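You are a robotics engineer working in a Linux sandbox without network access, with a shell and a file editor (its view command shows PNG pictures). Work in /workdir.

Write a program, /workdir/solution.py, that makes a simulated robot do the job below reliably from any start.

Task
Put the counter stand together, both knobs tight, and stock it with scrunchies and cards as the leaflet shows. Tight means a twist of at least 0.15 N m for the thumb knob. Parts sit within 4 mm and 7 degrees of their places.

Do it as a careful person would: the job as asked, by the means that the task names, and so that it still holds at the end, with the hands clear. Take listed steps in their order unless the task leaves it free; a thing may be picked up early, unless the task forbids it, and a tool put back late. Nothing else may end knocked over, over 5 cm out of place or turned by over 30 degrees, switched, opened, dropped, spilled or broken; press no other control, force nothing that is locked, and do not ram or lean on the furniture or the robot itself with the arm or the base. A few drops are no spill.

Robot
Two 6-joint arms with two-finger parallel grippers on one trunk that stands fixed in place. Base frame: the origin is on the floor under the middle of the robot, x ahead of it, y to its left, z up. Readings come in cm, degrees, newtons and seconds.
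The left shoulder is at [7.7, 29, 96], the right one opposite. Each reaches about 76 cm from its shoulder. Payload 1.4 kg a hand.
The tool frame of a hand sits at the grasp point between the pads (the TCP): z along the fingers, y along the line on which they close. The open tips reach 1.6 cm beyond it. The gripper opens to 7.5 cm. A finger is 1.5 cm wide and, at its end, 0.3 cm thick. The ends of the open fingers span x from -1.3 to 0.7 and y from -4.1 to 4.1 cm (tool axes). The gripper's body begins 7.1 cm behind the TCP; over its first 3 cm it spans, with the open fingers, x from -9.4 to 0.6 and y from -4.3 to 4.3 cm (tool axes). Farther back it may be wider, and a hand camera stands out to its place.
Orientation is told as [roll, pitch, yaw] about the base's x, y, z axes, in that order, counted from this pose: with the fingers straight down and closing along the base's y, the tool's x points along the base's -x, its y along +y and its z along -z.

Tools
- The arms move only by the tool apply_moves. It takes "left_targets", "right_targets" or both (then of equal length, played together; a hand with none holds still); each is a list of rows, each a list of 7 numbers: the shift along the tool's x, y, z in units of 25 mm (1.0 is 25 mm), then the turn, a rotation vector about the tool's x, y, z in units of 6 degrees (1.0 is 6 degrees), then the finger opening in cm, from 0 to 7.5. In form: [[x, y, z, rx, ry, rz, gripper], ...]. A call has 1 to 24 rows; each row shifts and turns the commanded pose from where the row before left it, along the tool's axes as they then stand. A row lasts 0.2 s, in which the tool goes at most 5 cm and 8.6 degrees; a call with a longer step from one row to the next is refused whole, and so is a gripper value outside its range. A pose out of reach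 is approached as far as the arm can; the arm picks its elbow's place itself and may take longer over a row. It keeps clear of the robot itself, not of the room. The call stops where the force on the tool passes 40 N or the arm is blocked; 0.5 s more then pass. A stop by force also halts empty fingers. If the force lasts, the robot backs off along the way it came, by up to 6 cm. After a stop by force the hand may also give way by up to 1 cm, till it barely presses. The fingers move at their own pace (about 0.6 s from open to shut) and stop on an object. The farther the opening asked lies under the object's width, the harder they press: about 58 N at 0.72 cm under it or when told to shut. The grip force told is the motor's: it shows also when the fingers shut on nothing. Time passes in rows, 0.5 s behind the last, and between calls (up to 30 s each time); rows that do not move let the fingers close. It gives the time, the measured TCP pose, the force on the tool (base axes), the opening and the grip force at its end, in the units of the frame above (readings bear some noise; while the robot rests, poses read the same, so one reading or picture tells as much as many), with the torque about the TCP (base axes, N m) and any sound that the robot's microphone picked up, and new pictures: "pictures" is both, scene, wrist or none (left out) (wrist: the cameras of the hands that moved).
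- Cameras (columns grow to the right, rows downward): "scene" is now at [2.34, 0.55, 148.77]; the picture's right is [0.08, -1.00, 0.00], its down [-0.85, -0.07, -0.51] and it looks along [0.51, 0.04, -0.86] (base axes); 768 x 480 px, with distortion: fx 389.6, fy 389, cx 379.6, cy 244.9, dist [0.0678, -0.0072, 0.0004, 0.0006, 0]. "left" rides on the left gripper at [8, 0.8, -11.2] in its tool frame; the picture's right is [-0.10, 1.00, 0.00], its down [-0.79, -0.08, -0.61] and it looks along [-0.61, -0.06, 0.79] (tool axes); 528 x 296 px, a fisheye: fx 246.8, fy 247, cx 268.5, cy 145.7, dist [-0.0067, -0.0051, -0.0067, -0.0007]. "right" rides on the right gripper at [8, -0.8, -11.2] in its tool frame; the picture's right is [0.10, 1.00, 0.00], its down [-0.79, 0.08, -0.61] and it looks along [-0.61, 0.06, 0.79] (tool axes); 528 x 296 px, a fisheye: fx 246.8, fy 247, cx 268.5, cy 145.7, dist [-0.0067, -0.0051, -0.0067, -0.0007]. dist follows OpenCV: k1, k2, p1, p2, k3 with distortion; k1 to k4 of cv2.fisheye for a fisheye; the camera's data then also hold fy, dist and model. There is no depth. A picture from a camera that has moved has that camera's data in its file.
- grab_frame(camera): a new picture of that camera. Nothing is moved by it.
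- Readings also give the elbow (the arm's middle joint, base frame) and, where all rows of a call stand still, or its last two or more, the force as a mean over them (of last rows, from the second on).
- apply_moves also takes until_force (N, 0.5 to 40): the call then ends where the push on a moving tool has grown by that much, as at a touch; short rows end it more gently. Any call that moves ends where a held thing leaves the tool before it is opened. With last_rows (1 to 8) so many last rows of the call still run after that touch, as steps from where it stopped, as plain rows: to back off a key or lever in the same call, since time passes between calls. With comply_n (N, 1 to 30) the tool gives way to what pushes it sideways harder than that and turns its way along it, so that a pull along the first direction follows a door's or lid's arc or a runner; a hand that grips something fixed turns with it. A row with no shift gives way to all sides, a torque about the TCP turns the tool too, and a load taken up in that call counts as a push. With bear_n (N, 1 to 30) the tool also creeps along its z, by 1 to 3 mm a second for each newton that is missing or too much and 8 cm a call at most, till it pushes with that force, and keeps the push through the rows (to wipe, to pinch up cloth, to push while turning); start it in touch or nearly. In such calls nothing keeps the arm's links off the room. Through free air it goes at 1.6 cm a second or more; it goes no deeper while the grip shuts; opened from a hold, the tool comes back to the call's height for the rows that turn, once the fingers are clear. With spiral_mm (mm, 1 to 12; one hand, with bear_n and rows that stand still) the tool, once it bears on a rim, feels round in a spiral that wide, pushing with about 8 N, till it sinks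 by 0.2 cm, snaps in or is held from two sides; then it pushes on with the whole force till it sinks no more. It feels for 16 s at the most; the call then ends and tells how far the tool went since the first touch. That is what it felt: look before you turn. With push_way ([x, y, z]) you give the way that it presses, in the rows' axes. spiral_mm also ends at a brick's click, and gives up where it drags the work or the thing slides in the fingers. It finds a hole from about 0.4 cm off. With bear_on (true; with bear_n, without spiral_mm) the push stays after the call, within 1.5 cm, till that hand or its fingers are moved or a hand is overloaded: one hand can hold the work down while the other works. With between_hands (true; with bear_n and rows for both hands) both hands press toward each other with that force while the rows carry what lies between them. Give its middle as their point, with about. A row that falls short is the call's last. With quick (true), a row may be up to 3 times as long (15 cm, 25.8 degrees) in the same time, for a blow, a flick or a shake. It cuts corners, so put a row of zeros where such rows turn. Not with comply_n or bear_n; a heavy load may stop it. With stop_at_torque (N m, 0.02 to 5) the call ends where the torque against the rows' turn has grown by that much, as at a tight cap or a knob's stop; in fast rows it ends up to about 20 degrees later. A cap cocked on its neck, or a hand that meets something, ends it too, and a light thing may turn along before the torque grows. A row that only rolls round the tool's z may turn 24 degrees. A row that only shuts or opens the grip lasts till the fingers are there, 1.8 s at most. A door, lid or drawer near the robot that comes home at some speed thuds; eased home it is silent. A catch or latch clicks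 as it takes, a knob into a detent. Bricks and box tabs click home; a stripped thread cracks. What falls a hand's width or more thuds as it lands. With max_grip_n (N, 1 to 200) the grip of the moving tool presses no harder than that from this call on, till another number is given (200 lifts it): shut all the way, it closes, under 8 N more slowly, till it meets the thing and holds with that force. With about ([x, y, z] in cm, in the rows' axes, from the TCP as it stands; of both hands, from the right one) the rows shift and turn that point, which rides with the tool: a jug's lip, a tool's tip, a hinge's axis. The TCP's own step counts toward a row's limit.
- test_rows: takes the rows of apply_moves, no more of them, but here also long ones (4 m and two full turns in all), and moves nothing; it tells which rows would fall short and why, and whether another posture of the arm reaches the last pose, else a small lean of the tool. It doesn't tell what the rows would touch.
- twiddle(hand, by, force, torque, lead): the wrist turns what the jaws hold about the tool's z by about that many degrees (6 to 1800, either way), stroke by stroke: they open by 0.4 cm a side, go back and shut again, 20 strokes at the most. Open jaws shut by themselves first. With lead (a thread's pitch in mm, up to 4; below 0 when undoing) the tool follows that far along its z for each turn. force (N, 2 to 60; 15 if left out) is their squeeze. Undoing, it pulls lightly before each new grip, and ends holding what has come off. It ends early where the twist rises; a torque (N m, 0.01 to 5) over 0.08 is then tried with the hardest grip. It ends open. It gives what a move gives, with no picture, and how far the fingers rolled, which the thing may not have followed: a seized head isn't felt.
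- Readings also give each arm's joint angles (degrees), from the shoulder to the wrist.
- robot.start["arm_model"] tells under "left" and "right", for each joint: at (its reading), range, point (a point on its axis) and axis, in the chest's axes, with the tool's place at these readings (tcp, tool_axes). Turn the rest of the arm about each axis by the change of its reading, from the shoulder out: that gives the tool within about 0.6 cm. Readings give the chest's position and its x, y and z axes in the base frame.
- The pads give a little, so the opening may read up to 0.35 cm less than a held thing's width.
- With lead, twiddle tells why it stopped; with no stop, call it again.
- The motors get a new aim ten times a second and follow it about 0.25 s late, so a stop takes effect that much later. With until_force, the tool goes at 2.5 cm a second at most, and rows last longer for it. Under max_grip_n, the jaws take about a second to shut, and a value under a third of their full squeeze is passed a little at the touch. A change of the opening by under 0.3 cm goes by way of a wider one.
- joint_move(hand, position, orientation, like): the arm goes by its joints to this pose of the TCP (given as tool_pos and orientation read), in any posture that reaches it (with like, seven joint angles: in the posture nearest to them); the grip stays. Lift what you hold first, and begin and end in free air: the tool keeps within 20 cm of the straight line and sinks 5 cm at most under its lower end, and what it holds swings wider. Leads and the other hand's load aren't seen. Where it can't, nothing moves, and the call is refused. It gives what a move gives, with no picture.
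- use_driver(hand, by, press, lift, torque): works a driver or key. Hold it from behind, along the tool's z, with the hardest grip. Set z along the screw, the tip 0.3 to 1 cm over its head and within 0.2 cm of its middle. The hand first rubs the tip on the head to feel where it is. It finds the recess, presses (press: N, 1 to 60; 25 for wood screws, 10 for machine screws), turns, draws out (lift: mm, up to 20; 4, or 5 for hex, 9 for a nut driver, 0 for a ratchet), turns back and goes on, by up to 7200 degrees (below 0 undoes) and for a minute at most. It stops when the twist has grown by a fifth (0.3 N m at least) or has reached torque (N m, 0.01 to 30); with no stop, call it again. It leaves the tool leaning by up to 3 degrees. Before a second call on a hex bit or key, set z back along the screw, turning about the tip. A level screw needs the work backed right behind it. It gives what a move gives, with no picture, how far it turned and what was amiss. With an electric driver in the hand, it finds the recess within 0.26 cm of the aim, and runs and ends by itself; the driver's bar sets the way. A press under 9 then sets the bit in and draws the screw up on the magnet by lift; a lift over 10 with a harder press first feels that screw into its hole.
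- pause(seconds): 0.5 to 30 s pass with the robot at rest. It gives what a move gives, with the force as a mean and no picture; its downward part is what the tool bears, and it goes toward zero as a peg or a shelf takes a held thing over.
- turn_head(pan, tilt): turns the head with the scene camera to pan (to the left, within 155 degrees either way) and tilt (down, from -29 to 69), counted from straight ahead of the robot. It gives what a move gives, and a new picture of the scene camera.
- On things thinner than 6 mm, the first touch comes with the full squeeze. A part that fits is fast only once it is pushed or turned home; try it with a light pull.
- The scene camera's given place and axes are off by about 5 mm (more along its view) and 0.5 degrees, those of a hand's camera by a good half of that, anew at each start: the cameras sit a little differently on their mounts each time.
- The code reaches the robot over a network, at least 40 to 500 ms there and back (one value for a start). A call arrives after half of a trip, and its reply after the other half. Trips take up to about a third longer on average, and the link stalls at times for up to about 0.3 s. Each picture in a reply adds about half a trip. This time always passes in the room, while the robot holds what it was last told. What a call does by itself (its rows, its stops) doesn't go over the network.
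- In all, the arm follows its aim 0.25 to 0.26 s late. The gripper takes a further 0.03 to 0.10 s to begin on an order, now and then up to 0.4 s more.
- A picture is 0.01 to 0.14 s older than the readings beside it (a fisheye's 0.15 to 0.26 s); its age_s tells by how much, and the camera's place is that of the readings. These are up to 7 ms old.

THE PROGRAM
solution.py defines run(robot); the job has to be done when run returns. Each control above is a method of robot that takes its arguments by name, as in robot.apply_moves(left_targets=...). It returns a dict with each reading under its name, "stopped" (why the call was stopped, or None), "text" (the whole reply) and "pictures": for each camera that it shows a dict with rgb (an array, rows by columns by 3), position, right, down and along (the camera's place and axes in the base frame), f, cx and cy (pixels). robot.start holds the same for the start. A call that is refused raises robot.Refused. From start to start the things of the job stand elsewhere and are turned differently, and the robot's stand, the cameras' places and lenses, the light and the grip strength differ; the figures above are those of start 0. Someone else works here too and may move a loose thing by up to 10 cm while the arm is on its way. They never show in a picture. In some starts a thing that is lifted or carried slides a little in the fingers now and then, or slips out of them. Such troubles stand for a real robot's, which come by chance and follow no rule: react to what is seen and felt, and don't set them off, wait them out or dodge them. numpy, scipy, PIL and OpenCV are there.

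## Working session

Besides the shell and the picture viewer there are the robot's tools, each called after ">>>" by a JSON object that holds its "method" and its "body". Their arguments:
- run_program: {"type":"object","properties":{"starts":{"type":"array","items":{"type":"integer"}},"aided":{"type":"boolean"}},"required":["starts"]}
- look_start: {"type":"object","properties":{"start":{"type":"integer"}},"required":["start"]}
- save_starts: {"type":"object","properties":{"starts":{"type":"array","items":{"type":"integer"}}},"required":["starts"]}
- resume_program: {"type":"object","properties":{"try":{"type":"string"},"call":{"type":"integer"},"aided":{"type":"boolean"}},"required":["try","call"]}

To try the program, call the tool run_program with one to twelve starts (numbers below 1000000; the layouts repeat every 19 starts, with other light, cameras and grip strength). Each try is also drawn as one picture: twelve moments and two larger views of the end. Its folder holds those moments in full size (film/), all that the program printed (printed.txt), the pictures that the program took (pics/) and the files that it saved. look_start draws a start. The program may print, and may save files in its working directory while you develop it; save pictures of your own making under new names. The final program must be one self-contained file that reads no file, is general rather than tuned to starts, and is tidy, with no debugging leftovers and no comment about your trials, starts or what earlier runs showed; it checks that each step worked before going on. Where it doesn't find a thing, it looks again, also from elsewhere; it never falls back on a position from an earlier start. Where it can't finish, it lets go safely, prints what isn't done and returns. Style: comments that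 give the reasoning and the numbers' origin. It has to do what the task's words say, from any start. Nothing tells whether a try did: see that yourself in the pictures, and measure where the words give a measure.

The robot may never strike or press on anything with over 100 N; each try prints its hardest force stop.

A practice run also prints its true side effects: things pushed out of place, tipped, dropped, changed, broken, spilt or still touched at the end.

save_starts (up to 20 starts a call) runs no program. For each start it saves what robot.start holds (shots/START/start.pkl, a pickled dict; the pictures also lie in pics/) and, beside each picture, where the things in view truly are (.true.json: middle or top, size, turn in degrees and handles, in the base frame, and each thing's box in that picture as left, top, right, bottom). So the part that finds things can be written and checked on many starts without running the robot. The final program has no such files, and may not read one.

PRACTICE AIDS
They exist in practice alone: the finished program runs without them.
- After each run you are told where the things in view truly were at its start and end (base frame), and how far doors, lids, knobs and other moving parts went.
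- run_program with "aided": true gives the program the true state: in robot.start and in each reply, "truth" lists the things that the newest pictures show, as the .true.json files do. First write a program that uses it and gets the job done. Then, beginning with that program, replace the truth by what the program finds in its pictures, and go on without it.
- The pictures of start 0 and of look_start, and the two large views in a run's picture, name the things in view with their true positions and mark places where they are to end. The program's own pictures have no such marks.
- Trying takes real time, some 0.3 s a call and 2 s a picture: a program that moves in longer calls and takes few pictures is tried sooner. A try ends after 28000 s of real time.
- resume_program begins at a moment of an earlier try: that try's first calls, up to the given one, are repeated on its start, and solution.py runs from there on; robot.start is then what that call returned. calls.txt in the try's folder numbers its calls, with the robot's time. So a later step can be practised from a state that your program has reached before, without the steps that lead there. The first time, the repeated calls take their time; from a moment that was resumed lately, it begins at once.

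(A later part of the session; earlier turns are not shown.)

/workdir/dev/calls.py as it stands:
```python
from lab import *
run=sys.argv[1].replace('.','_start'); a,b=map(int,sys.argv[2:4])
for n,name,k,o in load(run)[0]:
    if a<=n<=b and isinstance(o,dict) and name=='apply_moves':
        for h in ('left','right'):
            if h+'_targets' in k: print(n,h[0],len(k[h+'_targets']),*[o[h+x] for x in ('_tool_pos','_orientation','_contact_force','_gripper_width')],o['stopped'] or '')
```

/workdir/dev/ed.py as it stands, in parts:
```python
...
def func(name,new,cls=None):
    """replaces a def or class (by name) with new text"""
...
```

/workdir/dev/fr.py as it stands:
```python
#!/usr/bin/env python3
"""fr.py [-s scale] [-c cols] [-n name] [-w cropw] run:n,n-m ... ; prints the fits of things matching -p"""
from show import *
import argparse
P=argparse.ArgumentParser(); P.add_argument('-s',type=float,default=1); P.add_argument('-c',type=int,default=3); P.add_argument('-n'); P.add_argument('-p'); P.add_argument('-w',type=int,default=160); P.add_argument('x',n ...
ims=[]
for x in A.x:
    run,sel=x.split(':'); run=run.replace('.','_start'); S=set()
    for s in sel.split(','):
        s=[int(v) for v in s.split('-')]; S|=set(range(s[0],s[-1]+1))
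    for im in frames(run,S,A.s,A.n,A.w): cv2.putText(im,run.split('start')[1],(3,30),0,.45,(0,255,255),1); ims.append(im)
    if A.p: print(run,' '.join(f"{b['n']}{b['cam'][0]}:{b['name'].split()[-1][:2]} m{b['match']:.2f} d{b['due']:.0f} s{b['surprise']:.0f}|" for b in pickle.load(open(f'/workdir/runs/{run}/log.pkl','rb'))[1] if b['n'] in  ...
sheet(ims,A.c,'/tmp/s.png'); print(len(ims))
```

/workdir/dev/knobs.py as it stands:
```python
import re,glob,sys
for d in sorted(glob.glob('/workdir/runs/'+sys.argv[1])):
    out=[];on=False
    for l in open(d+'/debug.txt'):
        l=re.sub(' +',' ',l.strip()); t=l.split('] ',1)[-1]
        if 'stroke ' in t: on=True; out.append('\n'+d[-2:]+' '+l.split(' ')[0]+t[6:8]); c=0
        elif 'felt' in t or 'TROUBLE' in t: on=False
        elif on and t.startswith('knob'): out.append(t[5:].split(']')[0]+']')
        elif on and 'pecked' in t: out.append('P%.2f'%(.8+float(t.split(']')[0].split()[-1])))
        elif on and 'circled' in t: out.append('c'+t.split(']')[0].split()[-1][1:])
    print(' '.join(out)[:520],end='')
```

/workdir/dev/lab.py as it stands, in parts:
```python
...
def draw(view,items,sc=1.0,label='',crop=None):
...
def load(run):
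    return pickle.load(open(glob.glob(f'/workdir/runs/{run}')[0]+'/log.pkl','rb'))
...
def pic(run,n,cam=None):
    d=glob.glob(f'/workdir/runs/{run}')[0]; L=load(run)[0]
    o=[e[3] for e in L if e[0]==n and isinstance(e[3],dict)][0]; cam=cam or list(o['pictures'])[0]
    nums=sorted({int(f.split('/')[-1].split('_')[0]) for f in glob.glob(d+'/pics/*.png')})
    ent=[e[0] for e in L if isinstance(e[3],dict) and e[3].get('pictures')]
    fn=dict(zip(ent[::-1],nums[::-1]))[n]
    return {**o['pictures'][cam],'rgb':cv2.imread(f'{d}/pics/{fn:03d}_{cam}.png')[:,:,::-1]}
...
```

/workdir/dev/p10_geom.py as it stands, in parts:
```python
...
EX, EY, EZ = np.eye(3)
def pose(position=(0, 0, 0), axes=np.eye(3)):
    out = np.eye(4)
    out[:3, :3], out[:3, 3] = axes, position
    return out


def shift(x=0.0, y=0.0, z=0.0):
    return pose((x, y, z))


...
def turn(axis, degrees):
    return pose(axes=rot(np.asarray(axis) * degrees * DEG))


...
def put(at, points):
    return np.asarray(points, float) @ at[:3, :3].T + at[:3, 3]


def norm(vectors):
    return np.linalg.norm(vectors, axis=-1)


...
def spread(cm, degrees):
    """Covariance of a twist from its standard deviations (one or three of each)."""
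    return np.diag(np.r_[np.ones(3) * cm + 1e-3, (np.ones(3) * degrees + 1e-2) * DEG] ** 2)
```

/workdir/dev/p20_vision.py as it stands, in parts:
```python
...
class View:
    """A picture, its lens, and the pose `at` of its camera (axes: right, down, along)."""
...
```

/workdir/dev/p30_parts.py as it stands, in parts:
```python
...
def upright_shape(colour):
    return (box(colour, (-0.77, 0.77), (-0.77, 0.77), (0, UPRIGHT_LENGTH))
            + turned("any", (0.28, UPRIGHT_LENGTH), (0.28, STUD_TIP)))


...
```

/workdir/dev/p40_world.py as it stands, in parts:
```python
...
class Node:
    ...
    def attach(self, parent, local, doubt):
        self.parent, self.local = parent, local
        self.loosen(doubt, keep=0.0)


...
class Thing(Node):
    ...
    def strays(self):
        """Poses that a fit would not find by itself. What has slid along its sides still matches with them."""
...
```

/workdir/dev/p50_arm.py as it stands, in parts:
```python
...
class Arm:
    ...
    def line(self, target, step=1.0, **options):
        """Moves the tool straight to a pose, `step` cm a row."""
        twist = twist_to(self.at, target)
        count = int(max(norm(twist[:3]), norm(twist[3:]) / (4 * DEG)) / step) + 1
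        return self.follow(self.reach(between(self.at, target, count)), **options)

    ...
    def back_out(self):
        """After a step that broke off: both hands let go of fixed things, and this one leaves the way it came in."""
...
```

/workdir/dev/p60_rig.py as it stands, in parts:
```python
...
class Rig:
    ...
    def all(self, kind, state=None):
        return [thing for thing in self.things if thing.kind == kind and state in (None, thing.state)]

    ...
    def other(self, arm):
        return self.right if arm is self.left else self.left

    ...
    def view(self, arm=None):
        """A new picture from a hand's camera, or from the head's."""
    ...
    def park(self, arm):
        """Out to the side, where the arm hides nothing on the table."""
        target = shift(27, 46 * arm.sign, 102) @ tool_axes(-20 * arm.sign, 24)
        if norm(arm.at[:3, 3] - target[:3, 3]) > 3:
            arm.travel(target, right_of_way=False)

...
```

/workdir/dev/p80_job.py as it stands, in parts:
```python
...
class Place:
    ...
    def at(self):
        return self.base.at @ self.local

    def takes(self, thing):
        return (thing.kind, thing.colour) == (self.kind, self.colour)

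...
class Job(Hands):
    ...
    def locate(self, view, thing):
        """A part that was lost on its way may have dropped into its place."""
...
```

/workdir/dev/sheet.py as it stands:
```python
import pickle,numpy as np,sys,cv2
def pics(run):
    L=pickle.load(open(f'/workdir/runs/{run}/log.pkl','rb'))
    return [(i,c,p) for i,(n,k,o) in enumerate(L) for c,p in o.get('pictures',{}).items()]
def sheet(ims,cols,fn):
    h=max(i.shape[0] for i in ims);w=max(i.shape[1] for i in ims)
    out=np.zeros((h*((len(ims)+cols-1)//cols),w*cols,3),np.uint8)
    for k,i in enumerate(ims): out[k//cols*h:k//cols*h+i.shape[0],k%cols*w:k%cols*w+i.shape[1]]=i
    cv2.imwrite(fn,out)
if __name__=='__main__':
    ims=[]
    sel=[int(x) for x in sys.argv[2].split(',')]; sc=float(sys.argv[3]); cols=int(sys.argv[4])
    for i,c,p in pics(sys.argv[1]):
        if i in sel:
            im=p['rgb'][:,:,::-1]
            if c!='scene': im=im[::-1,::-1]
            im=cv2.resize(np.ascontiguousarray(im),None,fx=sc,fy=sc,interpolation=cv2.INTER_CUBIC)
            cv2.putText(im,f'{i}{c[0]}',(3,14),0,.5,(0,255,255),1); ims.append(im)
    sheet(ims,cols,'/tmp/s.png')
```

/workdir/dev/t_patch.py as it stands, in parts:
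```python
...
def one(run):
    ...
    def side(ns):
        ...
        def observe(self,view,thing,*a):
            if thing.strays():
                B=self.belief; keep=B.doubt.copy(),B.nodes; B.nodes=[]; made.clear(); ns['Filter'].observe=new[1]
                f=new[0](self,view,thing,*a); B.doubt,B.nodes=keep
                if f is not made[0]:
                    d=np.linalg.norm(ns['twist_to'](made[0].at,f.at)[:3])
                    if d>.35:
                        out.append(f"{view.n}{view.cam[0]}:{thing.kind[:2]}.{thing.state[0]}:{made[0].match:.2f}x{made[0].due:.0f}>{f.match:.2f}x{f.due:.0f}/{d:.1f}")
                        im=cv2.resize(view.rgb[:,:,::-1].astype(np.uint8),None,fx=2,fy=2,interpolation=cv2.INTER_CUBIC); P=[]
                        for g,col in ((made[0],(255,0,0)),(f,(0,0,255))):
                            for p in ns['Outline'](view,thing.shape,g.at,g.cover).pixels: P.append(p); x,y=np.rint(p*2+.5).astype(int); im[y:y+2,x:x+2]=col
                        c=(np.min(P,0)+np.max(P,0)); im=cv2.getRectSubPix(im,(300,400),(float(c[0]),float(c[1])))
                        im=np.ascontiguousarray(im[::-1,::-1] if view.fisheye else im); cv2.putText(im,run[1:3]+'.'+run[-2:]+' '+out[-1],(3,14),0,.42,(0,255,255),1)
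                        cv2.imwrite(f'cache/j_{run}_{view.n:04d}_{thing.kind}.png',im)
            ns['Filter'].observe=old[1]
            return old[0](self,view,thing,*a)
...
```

View /tmp/s.png

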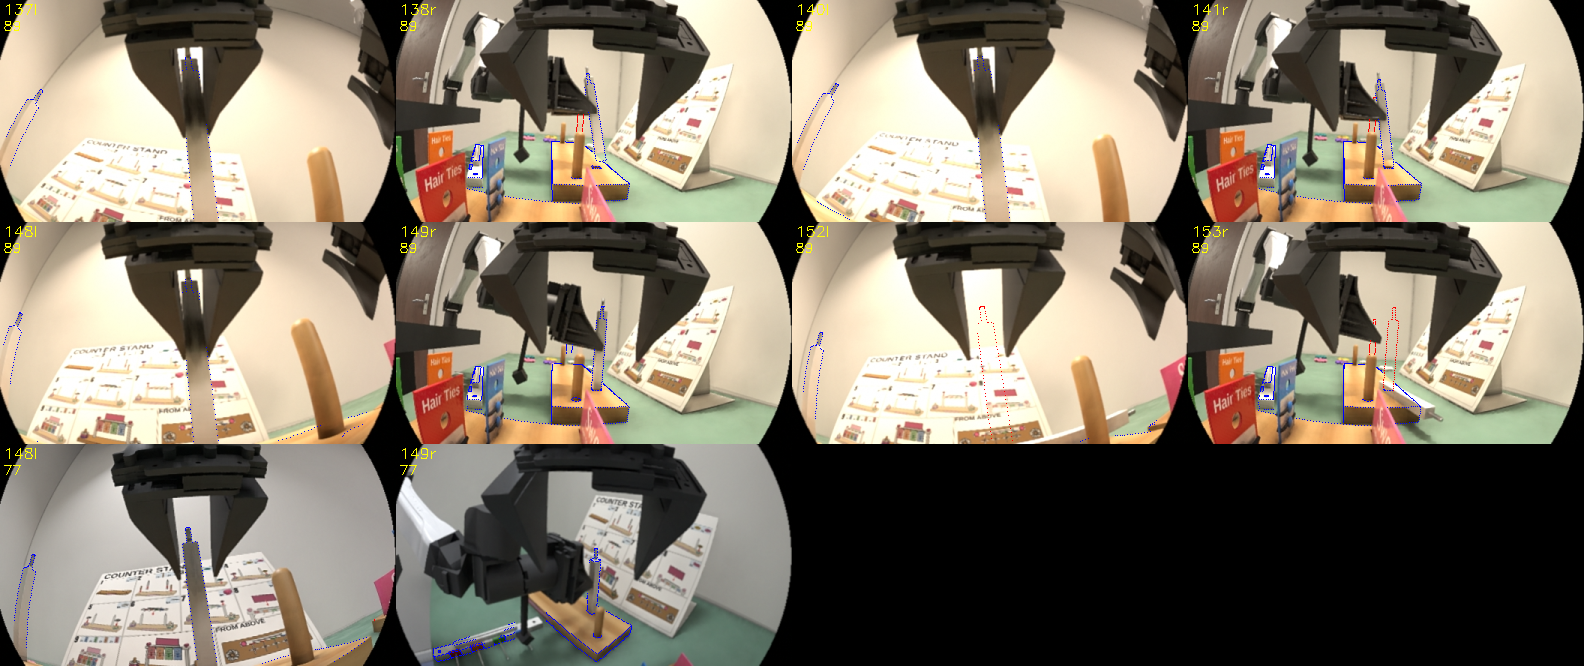

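```bash
cd /workdir/dev; python3 - <<'E'
from lab import *
L,O=load('049_start89')
T={n:o['truth'] for n,name,k,o in L if isinstance(o,dict) and o.get('truth')}
ims=[]
for o in O:
    if 'upright' in o['name'] and o['due']>20 and 100<o['n']<150 and (o['at'][2,2]<.5 or o['at'][1,3]<0):
        c=put(o['at'],(0,0,8.6)); t=min((t for t in T[o['n']] if 'upright' in t['name']),key=lambda t:norm(c-t['centre']),default=None)
        print(o['n'],o['cam'][0],round(o['match'],2),int(o['due']),o['good'],None if t is None else (np.array(t['centre'])-c)@o['at'][:3,:3],o['away'][:3])
        if o['n']>122:
            v=View(pic('049_start89',o['n'])); v.at=o['view']; P=o['fit']; c=(P.min(0)+P.max(0))/2; s=min(4,500/(np.ptp(P[:,1])+30))
            ims.append(draw(v,[(upright_shape('white'),o['at'],(255,0,0))],s,str(o['n']),(c,200/s,520/s)))
sheet([cv2.resize(i,(200,520)) for i in ims],9,'/tmp/s.png')
E
```

```text
105 r 0.91 40 True [-0.    0.68  0.34] [-0.03  0.04  0.1 ]
108 r 0.92 40 True [-0.    0.68  0.34] [-0.03  0.01  0.09]
118 r 0.88 40 True [-0.    0.68  0.35] [-0.03  0.01  0.04]
126 l 0.96 80 True [0.01 0.67 2.01] [-0.11  0.06  0.21]
129 l 0.96 79 True [0.02 0.66 1.96] [-0.09 -0.    0.03]
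137 l 0.67 44 True [ 0.35 -0.76  1.36] [0.22 0.03 0.02]
138 r 0.75 61 True [ 0.35 -0.75  1.37] [ 0.15 -0.02 -0.  ]
140 l 0.7 42 True [ 0.16 -0.82  1.38] [ 0.01  0.01 -0.01]
141 r 0.72 55 True [ 0.21 -0.82  1.41] [-0.04  0.03 -0.03]
148 l 0.69 47 True [ 0.3  -0.87  1.61] [-0.06  0.01 -0.01]
149 r 0.9 55 True [ 0.24 -0.85  1.62] [ 0.11  0.01 -0.03]
```

View /tmp/s.png

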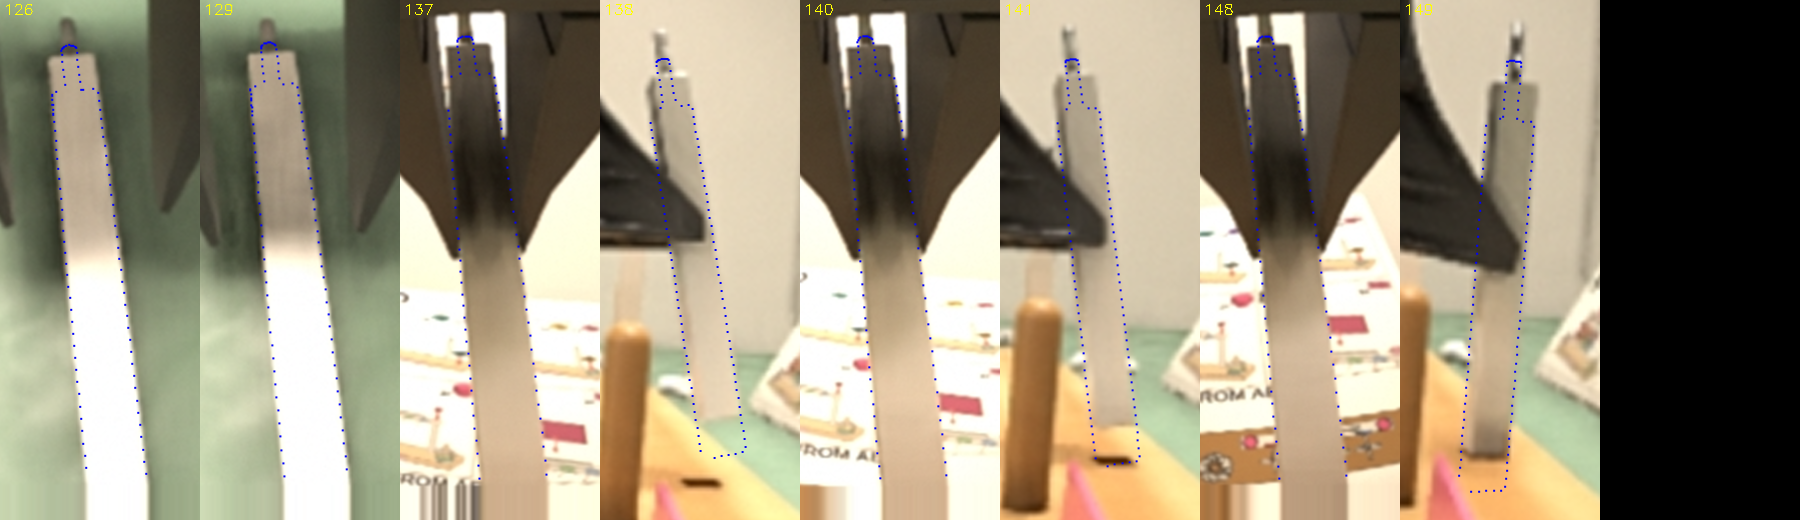

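```bash
cd /workdir/dev; ./E <<'E'
sub('''            bar = fit.match * (fit.surprise < 30)
            bar = bar + 0.15 if node.parent else max(bar + 0.06, 0.8)  # on the bare table, outlines are sharp
            if other.good and (other.match > bar or not strays):
''','''            bar = fit.match * (fit.surprise < 30)
            better = other.match > bar + 0.15
            if size > 16:  # the ends of a long thing are only a small share of its outline
                better = other.match > max(bar, 0.75) and other.score > 1.04 * fit.score * fit.good + 4
            if other.good and (better or not strays):
''')
sub('_, self.match, self.due','self.score, self.match, self.due')
func('strays','''    def strays(self, camera):
        """Poses that a fit would not find by itself. What has slid along its sides still matches with them."""
        held, lying = self.state == "held", not self.parent and self.at[2, 2] < 0.5
        if self.kind == "upright" and held and camera.parent is self.parent:
            return []  # the hand that holds it sees neither end well
        if self.kind == "rail" and (held or not self.parent):
            return [self.at @ shift(y=cm) for cm in np.arange(-10.2, 10.3, 0.6)]
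        if self.kind in ("upright", "post", "card") and lying or self.kind == "upright" and held:
            return [self.at @ shift(z=cm) for cm in np.arange(-self.middle[2], self.middle[2], 0.45)]
        if held:
            return [shift(z=-cm) @ self.at for cm in np.arange(0.45, 3, 0.45)]
        if self.kind == "card" and self.parent and self.parent.kind == "rail":  # its hole lets it twist by 56 degrees
            return [self.at @ turn(EZ, twist) for twist in range(-56, 57, 14)]
        return []
''','Thing')
sub('thing.strays() if','thing.strays(view.camera) if')
E
sed -i 's/if thing.strays():/if ns["Thing"].strays(thing,view.camera):/; s/graft(ns,.Fit.,.Filter.observe.,.Rig.observe.,.Thing.strays.);/os_=getattr(ns["Thing"],"strays",None); graft(ns,"Fit","Filter.observe","Rig.observe","Thing.strays"); ns_=ns["Thing"].strays; ns["Thing"].strays=lambda s,*a: ns_(s,*a) if a else os_(s);/' t_patch.py
for d in ../runs/0{36,37,38,39,40,41,42,43,44,45,46,48,49}_*; do [ -f $d/debug.txt ] && { l=$(grep -m1 "slipped out" $d/debug.txt | sed -E 's/\[([0-9]+) .*the (.*) slipped out/\1 \2/'); [ -n "$l" ] && echo -n "$(basename $d | sed 's/_start/./') $l $(grep -q 'is built' $d/printed.txt && echo ok || echo FAIL); "; }; done; echo; ls -d ../runs/0{36,37,38,39,40,41,42,43,44,45,46,48,49}_* | wc -l; python3 - <<'E'
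from lab import *
L,O=load('049_start89')
print([(n,[t['centre'] for t in o['truth'] if 'upright' in t['name'] and t['centre'][2]<76]) for n,name,k,o in L if isinstance(o,dict) and o.get('truth') and n in (118,122,123,124,125,126)])
print([(o['n'],round(o['match'],2),o['away'][:3]) for o in O if 'upright' in o['name'] and 118<=o['n']<=126 and o['at'][2,2]<.5])
E
```

```text
038.37 150 white rail ok; 040.43 807 orange card FAIL; 040.44 88 white upright ok; 045.55 154 white rail ok; 046.71 149 white rail ok; 046.73 119 white upright ok; 046.74 563 white rail ok; 048.67 166 white rail FAIL; 048.85 129 white upright ok; 049.57 163 white rail ok; 049.59 366 white rail ok; 049.84 128 white upright ok; 049.88 281 yellow scrunchie FAIL; 
89
[(118, [[39.0, 22.3, 74.8]]), (122, [[39.0, 22.3, 74.8]]), (123, [[39.0, 22.3, 74.8]]), (124, [[39.0, 22.3, 74.8]]), (125, [[39.0, 22.3, 74.8]]), (126, [[39.0, 22.3, 74.8]])]
[(118, np.float64(0.88), array([-0.03,  0.01,  0.04])), (121, 0.0, array([0., 0., 0.])), (122, np.float64(0.95), array([-0.01, -0.07, -1.88])), (126, np.float64(0.96), array([-0.11,  0.06,  0.21]))]ls: cannot access '../runs/037_*': No such file or directory
```

```bash
cd /workdir/dev; ./E <<'E'
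func('locate','''    def locate(self, view, thing):
        """A lost part may be in its place after all. A scrunchie may even have dropped there."""
        for place in self.places:
            if place.thing is thing or place is self.next_place() and place.takes(thing) and thing.rough and thing.fallen:
                thing.attach(place.base, place.seat, spread((1.0 if thing.kind == "card" else 0.15, 0.15, 0.15), 2))
                if self.observe(view, thing, spread(0, 0)).good:
                    place.thing, thing.state, thing.fallen = thing, "home", False
                    return
        super().locate(view, thing)

    def next_place(self):
        return next((place for place in self.places if not place.done), None)
''','Job')
sub('''            place = next((place for place in self.places if not place.done), None)
''','''            place = self.next_place()
''')
sub('''            arm.back_out()
        for arm in self.arms:
            self.park(arm)
''','''            arm.back_out()
        with contextlib.suppress(Trouble):  # either arm may have to wait for the other to leave
            self.park(self.right)
        for arm in self.arms:
            self.park(arm)
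''')
sub('''        arm.line(pose(back) @ arm.at)

    def spots''','''        arm.line(pose(back) @ arm.at)
        arm.way_out = None

    def spots''')
E
rm -f cache/j_*; OMP_NUM_THREADS=1 timeout 575 python3 t_patch.py '049_start8[69]' 049_start77 | cut -c1-400; grep -h -B3 -A1 "TROUBLE" ../runs/049_start57/debug.txt | cut -c1-200;  grep -h -B12 -A1 "TROUBLE" ../runs/049_start83/debug.txt | grep -v rehears| cut -c1-120; python3 knobs.py "049*" | python3 -c "
import sys,re
for l in sys.stdin:
    p=re.findall(r'P([-\d.]+)',l)
    if p: print(l.split()[0]+l.split()[2]+':'+','.join(p),end=' ')
print()"
```

```text
049.89 returned 81 126l:up.l:0.96x80>0.99x96/1.5 129l:up.l:0.96x80>0.98x93/1.4 138r:up.h:0.75x62>0.91x63/1.6 141r:up.h:0.72x56>0.90x68/1.5 149r:up.h:0.90x56>0.92x71/1.4
049.77 returned 70 
049.86 returned 163 
[144 276s] seen 1.86 [-0.04 -0.06 -0.06  0.26  0.85 -0.24]
[153 293s] CHECKPOINT left purple scrunchie
[163 317s]   > apply_moves stopped in row 9 (right hand): the held thing left the tool; the commanded pose is now the measured one
[163 317s] TROUBLE the white rail slipped out
[172 336s] fallen white rail [ 39.91 -26.21  74.96] [-0.22  0.02  0.98] [([42.8, -24.5, 76.0], [74.0, 78.1], 88.0)]
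--
[393 750s] down [-0.15 -0.07  0.22 -0.03  0.16 -0.01] 5.59
[396 752s] left [ 0.04 -0.03  0.06  0.52 -1.07 -0.  ]
[396 752s] CHECKPOINT right white scrunchie
[408 773s] TROUBLE the white scrunchie was missed by the fingers
[411 782s]   > apply_moves stopped in row 19 (left hand): the arm was blocked; the commanded pose is now the measured one
[411 782s] TROUBLE the left arm stopped on its way: stopped in row 19 (left hand): the arm was blocked; the commanded pose is now the measured one
[412 782s] CHECKPOINT right white scrunchie
[600 1038s] felt [0.09 0.08 0.1  0.09 0.14 0.27 0.33 0.38] [-0.28  0.17  0.09]
[603 1042s] CHECKPOINT right pink knob
[612 1057s] stroke right 30 0.0
[613 1057s] knob [-0.   -0.19  2.42]
[619 1069s] knob [ 0.23 -0.19  1.39]
[621 1073s] knob [ 0.24 -0.21  1.43]
[630 1092s]   pecked 0 [ 0.04  0.07 -0.34]
[633 1100s] knob [0.01 0.08 0.39]
[635 1102s] knob [-0.06 -0.01  0.59] pulled 1.23 0.93
[652 1130s] TROUBLE the right arm does not reach
[655 1136s] CHECKPOINT right pink knob
57l:0.98 57r:0.61 59l:0.61 59r:0.78 78l:0.63 78r:0.57 81l:0.85 81r:0.85 82l:0.64 82r:0.57 83l:0.67 83r:0.46 84l:0.84 84r:0.77 86l:0.76 86r:0.47 87l:0.82 87r:0.53 
```

```bash
cd /workdir/dev; python3 calls.py 049.57 397 416 | cut -c1-170; python3 calls.py 049.83 640 656 | cut -c1-150; python3 - <<'E'
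from lab import *
L,O=load('049_start57')
for n,name,k,o in L:
    if n in (405,406,408,409,410,411,413): print(n,o.get('left_joint angles'),[t['centre'] for t in o.get('truth',[]) if 'scrun' in t['name'] and t['centre'][2]<76])
E
./fr.py -s 0.75 -c 4 049.57:397-420
```

```text
397 l 18 [68.9, 26.18, 78.91] [2.0, -35.7, 0.9] [1.0, 1.3, 1.7] 6.17 
401 l 3 [68.26, 26.11, 77.43] [1.9, -35.3, 0.9] [-15.4, 0.6, -0.7] 6.17 
402 l 7 [68.35, 26.06, 76.49] [1.8, -35.3, 0.9] [-2.4, 0.6, 2.3] 6.17 
403 l 7 [68.05, 26.08, 75.9] [1.9, -34.8, 0.8] [-0.1, 0.1, 1.0] 6.17 
405 l 4 [68.87, 26.08, 75.01] [1.8, -35.5, 1.1] [4.9, -0.4, 1.6] 6.17 
406 l 1 [68.76, 26.15, 74.21] [2.1, -35.2, 1.2] [-1.1, -0.4, 0.7] 0.01 
407 l 1 [68.58, 26.18, 74.25] [2.1, -35.3, 1.2] [-1.2, 0.4, 1.1] 6.06 
408 l 5 [68.6, 26.22, 78.03] [2.1, -35.3, 1.4] [3.4, -0.5, -2.4] 6.06 
409 l 10 [68.25, 26.47, 81.52] [2.3, -34.0, 1.6] [8.1, 0.0, -0.8] 6.06 
411 l 19 [23.61, 44.63, 99.98] [-7.9, -18.8, -15.3] [-2.0, -1.7, -5.6] 6.06 stopped in row 19 (left hand): the arm was blocked; the commanded pose is now the measured one
414 l 19 [72.06, 26.95, 79.39] [36.0, 1.0, -93.9] [-0.6, 0.3, 3.6] 0.19 
416 l 4 [71.83, 26.97, 77.81] [34.7, 1.5, -94.0] [1.3, 1.0, 0.8] 0.19 
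641 r 24 [53.77, -5.35, 104.12] [-24.6, -19.4, 99.4] [-13.1, -6.1, -9.9] 4.02 
642 r 11 [47.92, -7.05, 96.66] [-11.0, -11.8, 138.8] [8.2, 5.6, 1.5] 4.02 
644 r 5 [44.97, -9.52, 95.39] [-5.5, -13.9, 136.6] [4.5, 2.6, 0.6] 4.02 
645 r 7 [44.98, -9.26, 95.14] [-5.7, -13.8, 136.8] [4.8, 1.3, 2.2] 4.02 
646 r 7 [44.94, -9.39, 94.74] [-5.8, -13.7, 136.8] [7.5, 2.5, 1.6] 4.02 
648 r 5 [50.88, -7.33, 95.97] [-12.9, -10.1, 137.2] [-14.4, -6.9, -8.3] 4.02 
649 r 7 [49.94, -7.52, 95.38] [-11.1, -10.7, 137.4] [6.0, 1.9, 0.9] 4.02 
650 r 7 [49.98, -7.41, 95.53] [-11.4, -10.8, 137.5] [3.8, 0.3, -0.8] 4.02 
651 r 7 [49.28, -7.63, 95.16] [-10.3, -11.5, 137.4] [5.3, 0.7, 2.3] 4.0 
653 r 6 [52.29, -6.08, 97.99] [-17.8, -8.9, 138.9] [-6.9, -2.7, -5.7] 3.99 
654 r 19 [29.72, -46.6, 102.7] [-7.7, -26.0, 28.9] [3.4, -3.9, 4.0] 3.99 
405 [4.6, 78.5, 0.0, 34.8, 31.5, 95.2, 4.7] [[69.0, 26.1, 74.7]]
406 [4.6, 79.1, 0.0, 35.2, 30.8, 95.5, 4.8] [[71.8, 26.5, 74.7]]
408 [4.6, 74.8, 0.0, 35.1, 35.2, 95.6, 4.9] [[71.8, 26.5, 74.7]]
409 [4.4, 74.9, 0.0, 26.6, 44.9, 95.6, 5.0] [[71.8, 26.5, 74.7]]
410 [4.5, 75.6, 0.0, 25.2, 46.4, 95.6, 4.9] [[71.8, 26.5, 74.7]]
411 [-45.0, -7.0, 0.0, 105.8, 78.9, 69.8, -61.2] [[71.8, 26.5, 74.7]]
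413 [-44.9, -7.0, 0.0, 107.3, 78.7, 69.7, -61.2] [[71.8, 26.5, 74.7]]
7
```

View /tmp/s.png

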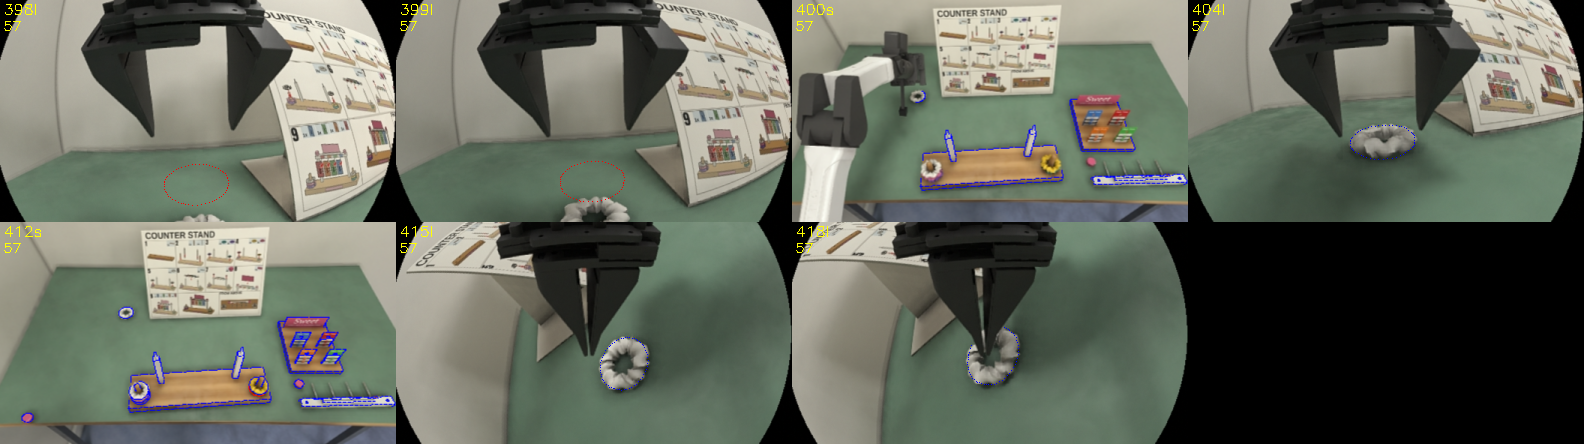

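```bash
cd /workdir/dev && ls -la && wc -l p*.py && cat build.py && ls /workdir
```

```text
total 69576
drwxr-xr-x 3 agent agent     4096 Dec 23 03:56 .
drwxr-xr-x 8 agent agent     4096 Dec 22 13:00 ..
-rwxr-xr-x 1 agent agent      243 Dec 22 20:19 D
-rwxr-xr-x 1 agent agent      117 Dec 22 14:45 E
-rw-r--r-- 1 agent agent      696 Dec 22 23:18 a_.py
-rw-r--r-- 1 agent agent     4091 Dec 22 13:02 ba.py
-rw-r--r-- 1 agent agent 34637567 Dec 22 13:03 ba1.0.pkl
-rw-r--r-- 1 agent agent 34637567 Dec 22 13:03 ba2.2.pkl
-rw-r--r-- 1 agent agent   986395 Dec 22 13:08 ba4.pkl
-rwxr-xr-x 1 agent agent     1048 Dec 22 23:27 build.py
drwxr-xr-x 2 agent agent     4096 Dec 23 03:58 cache
-rw-r--r-- 1 agent agent   472138 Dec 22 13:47 cal13.pkl
-rw-r--r-- 1 agent agent      384 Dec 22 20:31 calls.py
-rw-r--r-- 1 agent agent      754 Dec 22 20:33 cand.py
-rw-r--r-- 1 agent agent     1761 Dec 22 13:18 e1.py
-rw-r--r-- 1 agent agent      953 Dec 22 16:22 e10.py
-rw-r--r-- 1 agent agent     1064 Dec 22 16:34 e11.py
-rw-r--r-- 1 agent agent      943 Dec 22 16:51 e12.py
-rw-r--r-- 1 agent agent      115 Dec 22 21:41 e13.py
-rw-r--r-- 1 agent agent      694 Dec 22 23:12 e14.py
-rw-r--r-- 1 agent agent      148 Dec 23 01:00 e15.py
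-rw-r--r-- 1 agent agent     1753 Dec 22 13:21 e2.py
-rw-r--r-- 1 agent agent     1162 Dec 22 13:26 e3.py
-rw-r--r-- 1 agent agent     1769 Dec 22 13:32 e4.py
-rw-r--r-- 1 agent agent      985 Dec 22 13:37 e5.py
-rw-r--r-- 1 agent agent      804 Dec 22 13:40 e6.py
-rw-r--r-- 1 agent agent      934 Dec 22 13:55 e7.py
-rw-r--r-- 1 agent agent     1252 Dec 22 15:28 e8.py
-rw-r--r-- 1 agent agent     1296 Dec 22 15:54 e9.py
-rw-r--r-- 1 agent agent      992 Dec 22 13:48 ed.py
-rw-r--r-- 1 agent agent      485 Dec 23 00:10 ends.py
-rwxr-xr-x 1 agent agent     1053 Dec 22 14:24 fr.py
-rw-r--r-- 1 agent agent      816 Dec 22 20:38 heads.py
-rw-r--r-- 1 agent agent      632 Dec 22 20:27 knobs.py
-rw-r--r-- 1 agent agent     5155 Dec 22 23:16 lab.py
-rw-r--r-- 1 agent agent    93313 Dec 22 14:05 layouts.pkl
-rw-r--r-- 1 agent agent     1381 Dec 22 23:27 lint.py
-rw-r--r-- 1 agent agent     1375 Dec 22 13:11 old_parts.py
-rw-r--r-- 1 agent agent     2476 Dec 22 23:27 p10_geom.py
-rw-r--r-- 1 agent agent    19534 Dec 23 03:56 p20_vision.py
-rw-r--r-- 1 agent agent     4083 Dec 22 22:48 p30_parts.py
-rw-r--r-- 1 agent agent    15075 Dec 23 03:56 p40_world.py
-rw-r--r-- 1 agent agent    23629 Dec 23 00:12 p50_arm.py
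-rw-r--r-- 1 agent agent    11699 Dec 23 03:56 p60_rig.py
-rw-r--r-- 1 agent agent    14450 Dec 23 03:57 p70_hands.py
-rw-r--r-- 1 agent agent    39804 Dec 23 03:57 p80_job.py
-rw-r--r-- 1 agent agent     3182 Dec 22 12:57 probe_base.py
-rw-r--r-- 1 agent agent     1513 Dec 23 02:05 replay.py
-rw-r--r-- 1 agent agent     1919 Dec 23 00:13 rings.py
-rw-r--r-- 1 agent agent      873 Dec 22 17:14 s1.py
-rw-r--r-- 1 agent agent      675 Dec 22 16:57 s2.py
-rw-r--r-- 1 agent agent      960 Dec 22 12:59 sheet.py
-rwxr-xr-x 1 agent agent     2436 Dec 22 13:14 show.py
-rw-r--r-- 1 agent agent     2103 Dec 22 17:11 sim.py
-rw-r--r-- 1 agent agent     2698 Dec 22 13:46 t_cal.py
-rw-r--r-- 1 agent agent     2959 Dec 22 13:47 t_cal2.py
-rw-r--r-- 1 agent agent      283 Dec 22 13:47 t_cal3.py
-rw-r--r-- 1 agent agent      678 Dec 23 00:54 t_cards.py
-rw-r--r-- 1 agent agent     1060 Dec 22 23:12 t_green.py
-rw-r--r-- 1 agent agent     1664 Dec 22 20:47 t_held.py
-rw-r--r-- 1 agent agent      360 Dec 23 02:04 t_jump.py
-rw-r--r-- 1 agent agent     1167 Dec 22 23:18 t_l2.py
-rw-r--r-- 1 agent agent     1023 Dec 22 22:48 t_lying.py
-rw-r--r-- 1 agent agent     1042 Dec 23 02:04 t_moved.py
-rw-r--r-- 1 agent agent     2832 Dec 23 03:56 t_patch.py
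-rw-r--r-- 1 agent agent      326 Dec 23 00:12 t_peck.py
-rw-r--r-- 1 agent agent     1086 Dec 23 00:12 t_peck2.py
-rw-r--r-- 1 agent agent      670 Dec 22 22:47 t_present.py
-rw-r--r-- 1 agent agent      628 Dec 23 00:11 t_rail.py
-rw-r--r-- 1 agent agent      994 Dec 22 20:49 t_shots.py
-rw-r--r-- 1 agent agent     2325 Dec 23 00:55 t_slid.py
-rw-r--r-- 1 agent agent     1405 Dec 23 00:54 t_st.py
-rw-r--r-- 1 agent agent     2431 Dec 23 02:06 t_stray.py
-rw-r--r-- 1 agent agent     1505 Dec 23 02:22 t_stray2.py
-rw-r--r-- 1 agent agent      852 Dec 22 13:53 t_survey.py
-rw-r--r-- 1 agent agent     1101 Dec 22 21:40 t_tip.py
-rw-r--r-- 1 agent agent     4949 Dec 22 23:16 tail_dev.py
    89 p10_geom.py
   370 p20_vision.py
    85 p30_parts.py
   285 p40_world.py
   427 p50_arm.py
   210 p60_rig.py
   234 p70_hands.py
   722 p80_job.py
    65 probe_base.py
  2487 total
#!/usr/bin/env python3
"""build.py final | dev [exp.py] [015.2:315 ...]"""
import sys,glob,base64,zlib,pickle
src=''.join(open(f).read().rstrip('\n')+'\n\n\n' for f in sorted(glob.glob('/workdir/dev/p[0-9][0-9]_*.py'))).rstrip('\n')+'\n'
a=sys.argv[1:]
if a[0]!='final':
    src+=open('/workdir/dev/tail_dev.py').read(); R=[]
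    for x in a[1:]:
        if x.endswith('.py'): src+=open('/workdir/dev/'+x).read(); continue
        run,n=x.split(':'); d='/workdir/runs/'+run.replace('.','_start')
        o=[e[3] for e in pickle.load(open(d+'/log.pkl','rb'))[0] if e[0]<=int(n) and isinstance(e[3],dict) and 'left_tool_pos' in e[3]][-1]
        R.append((list(o['left_tool_pos'])+list(o['right_tool_pos']),int(n),base64.b64encode(zlib.compress(open(f'{d}/ck{n}.pkl','rb').read()))))
    if R: src+=f"\nRESUME={R!r}\n"
else:
    import re
    src=re.sub(r'(?m)^ +(dbg|hook|checkpoint)\(.*\n','',src); src=re.sub(r'\n{4,}','\n\n\n',src)
compile(src,'solution.py','exec')
open('/workdir/solution.py','w').write(src); print(len(src.split('\n')),'lines')
dev
pics
runs
shots
solution.py
start0
```

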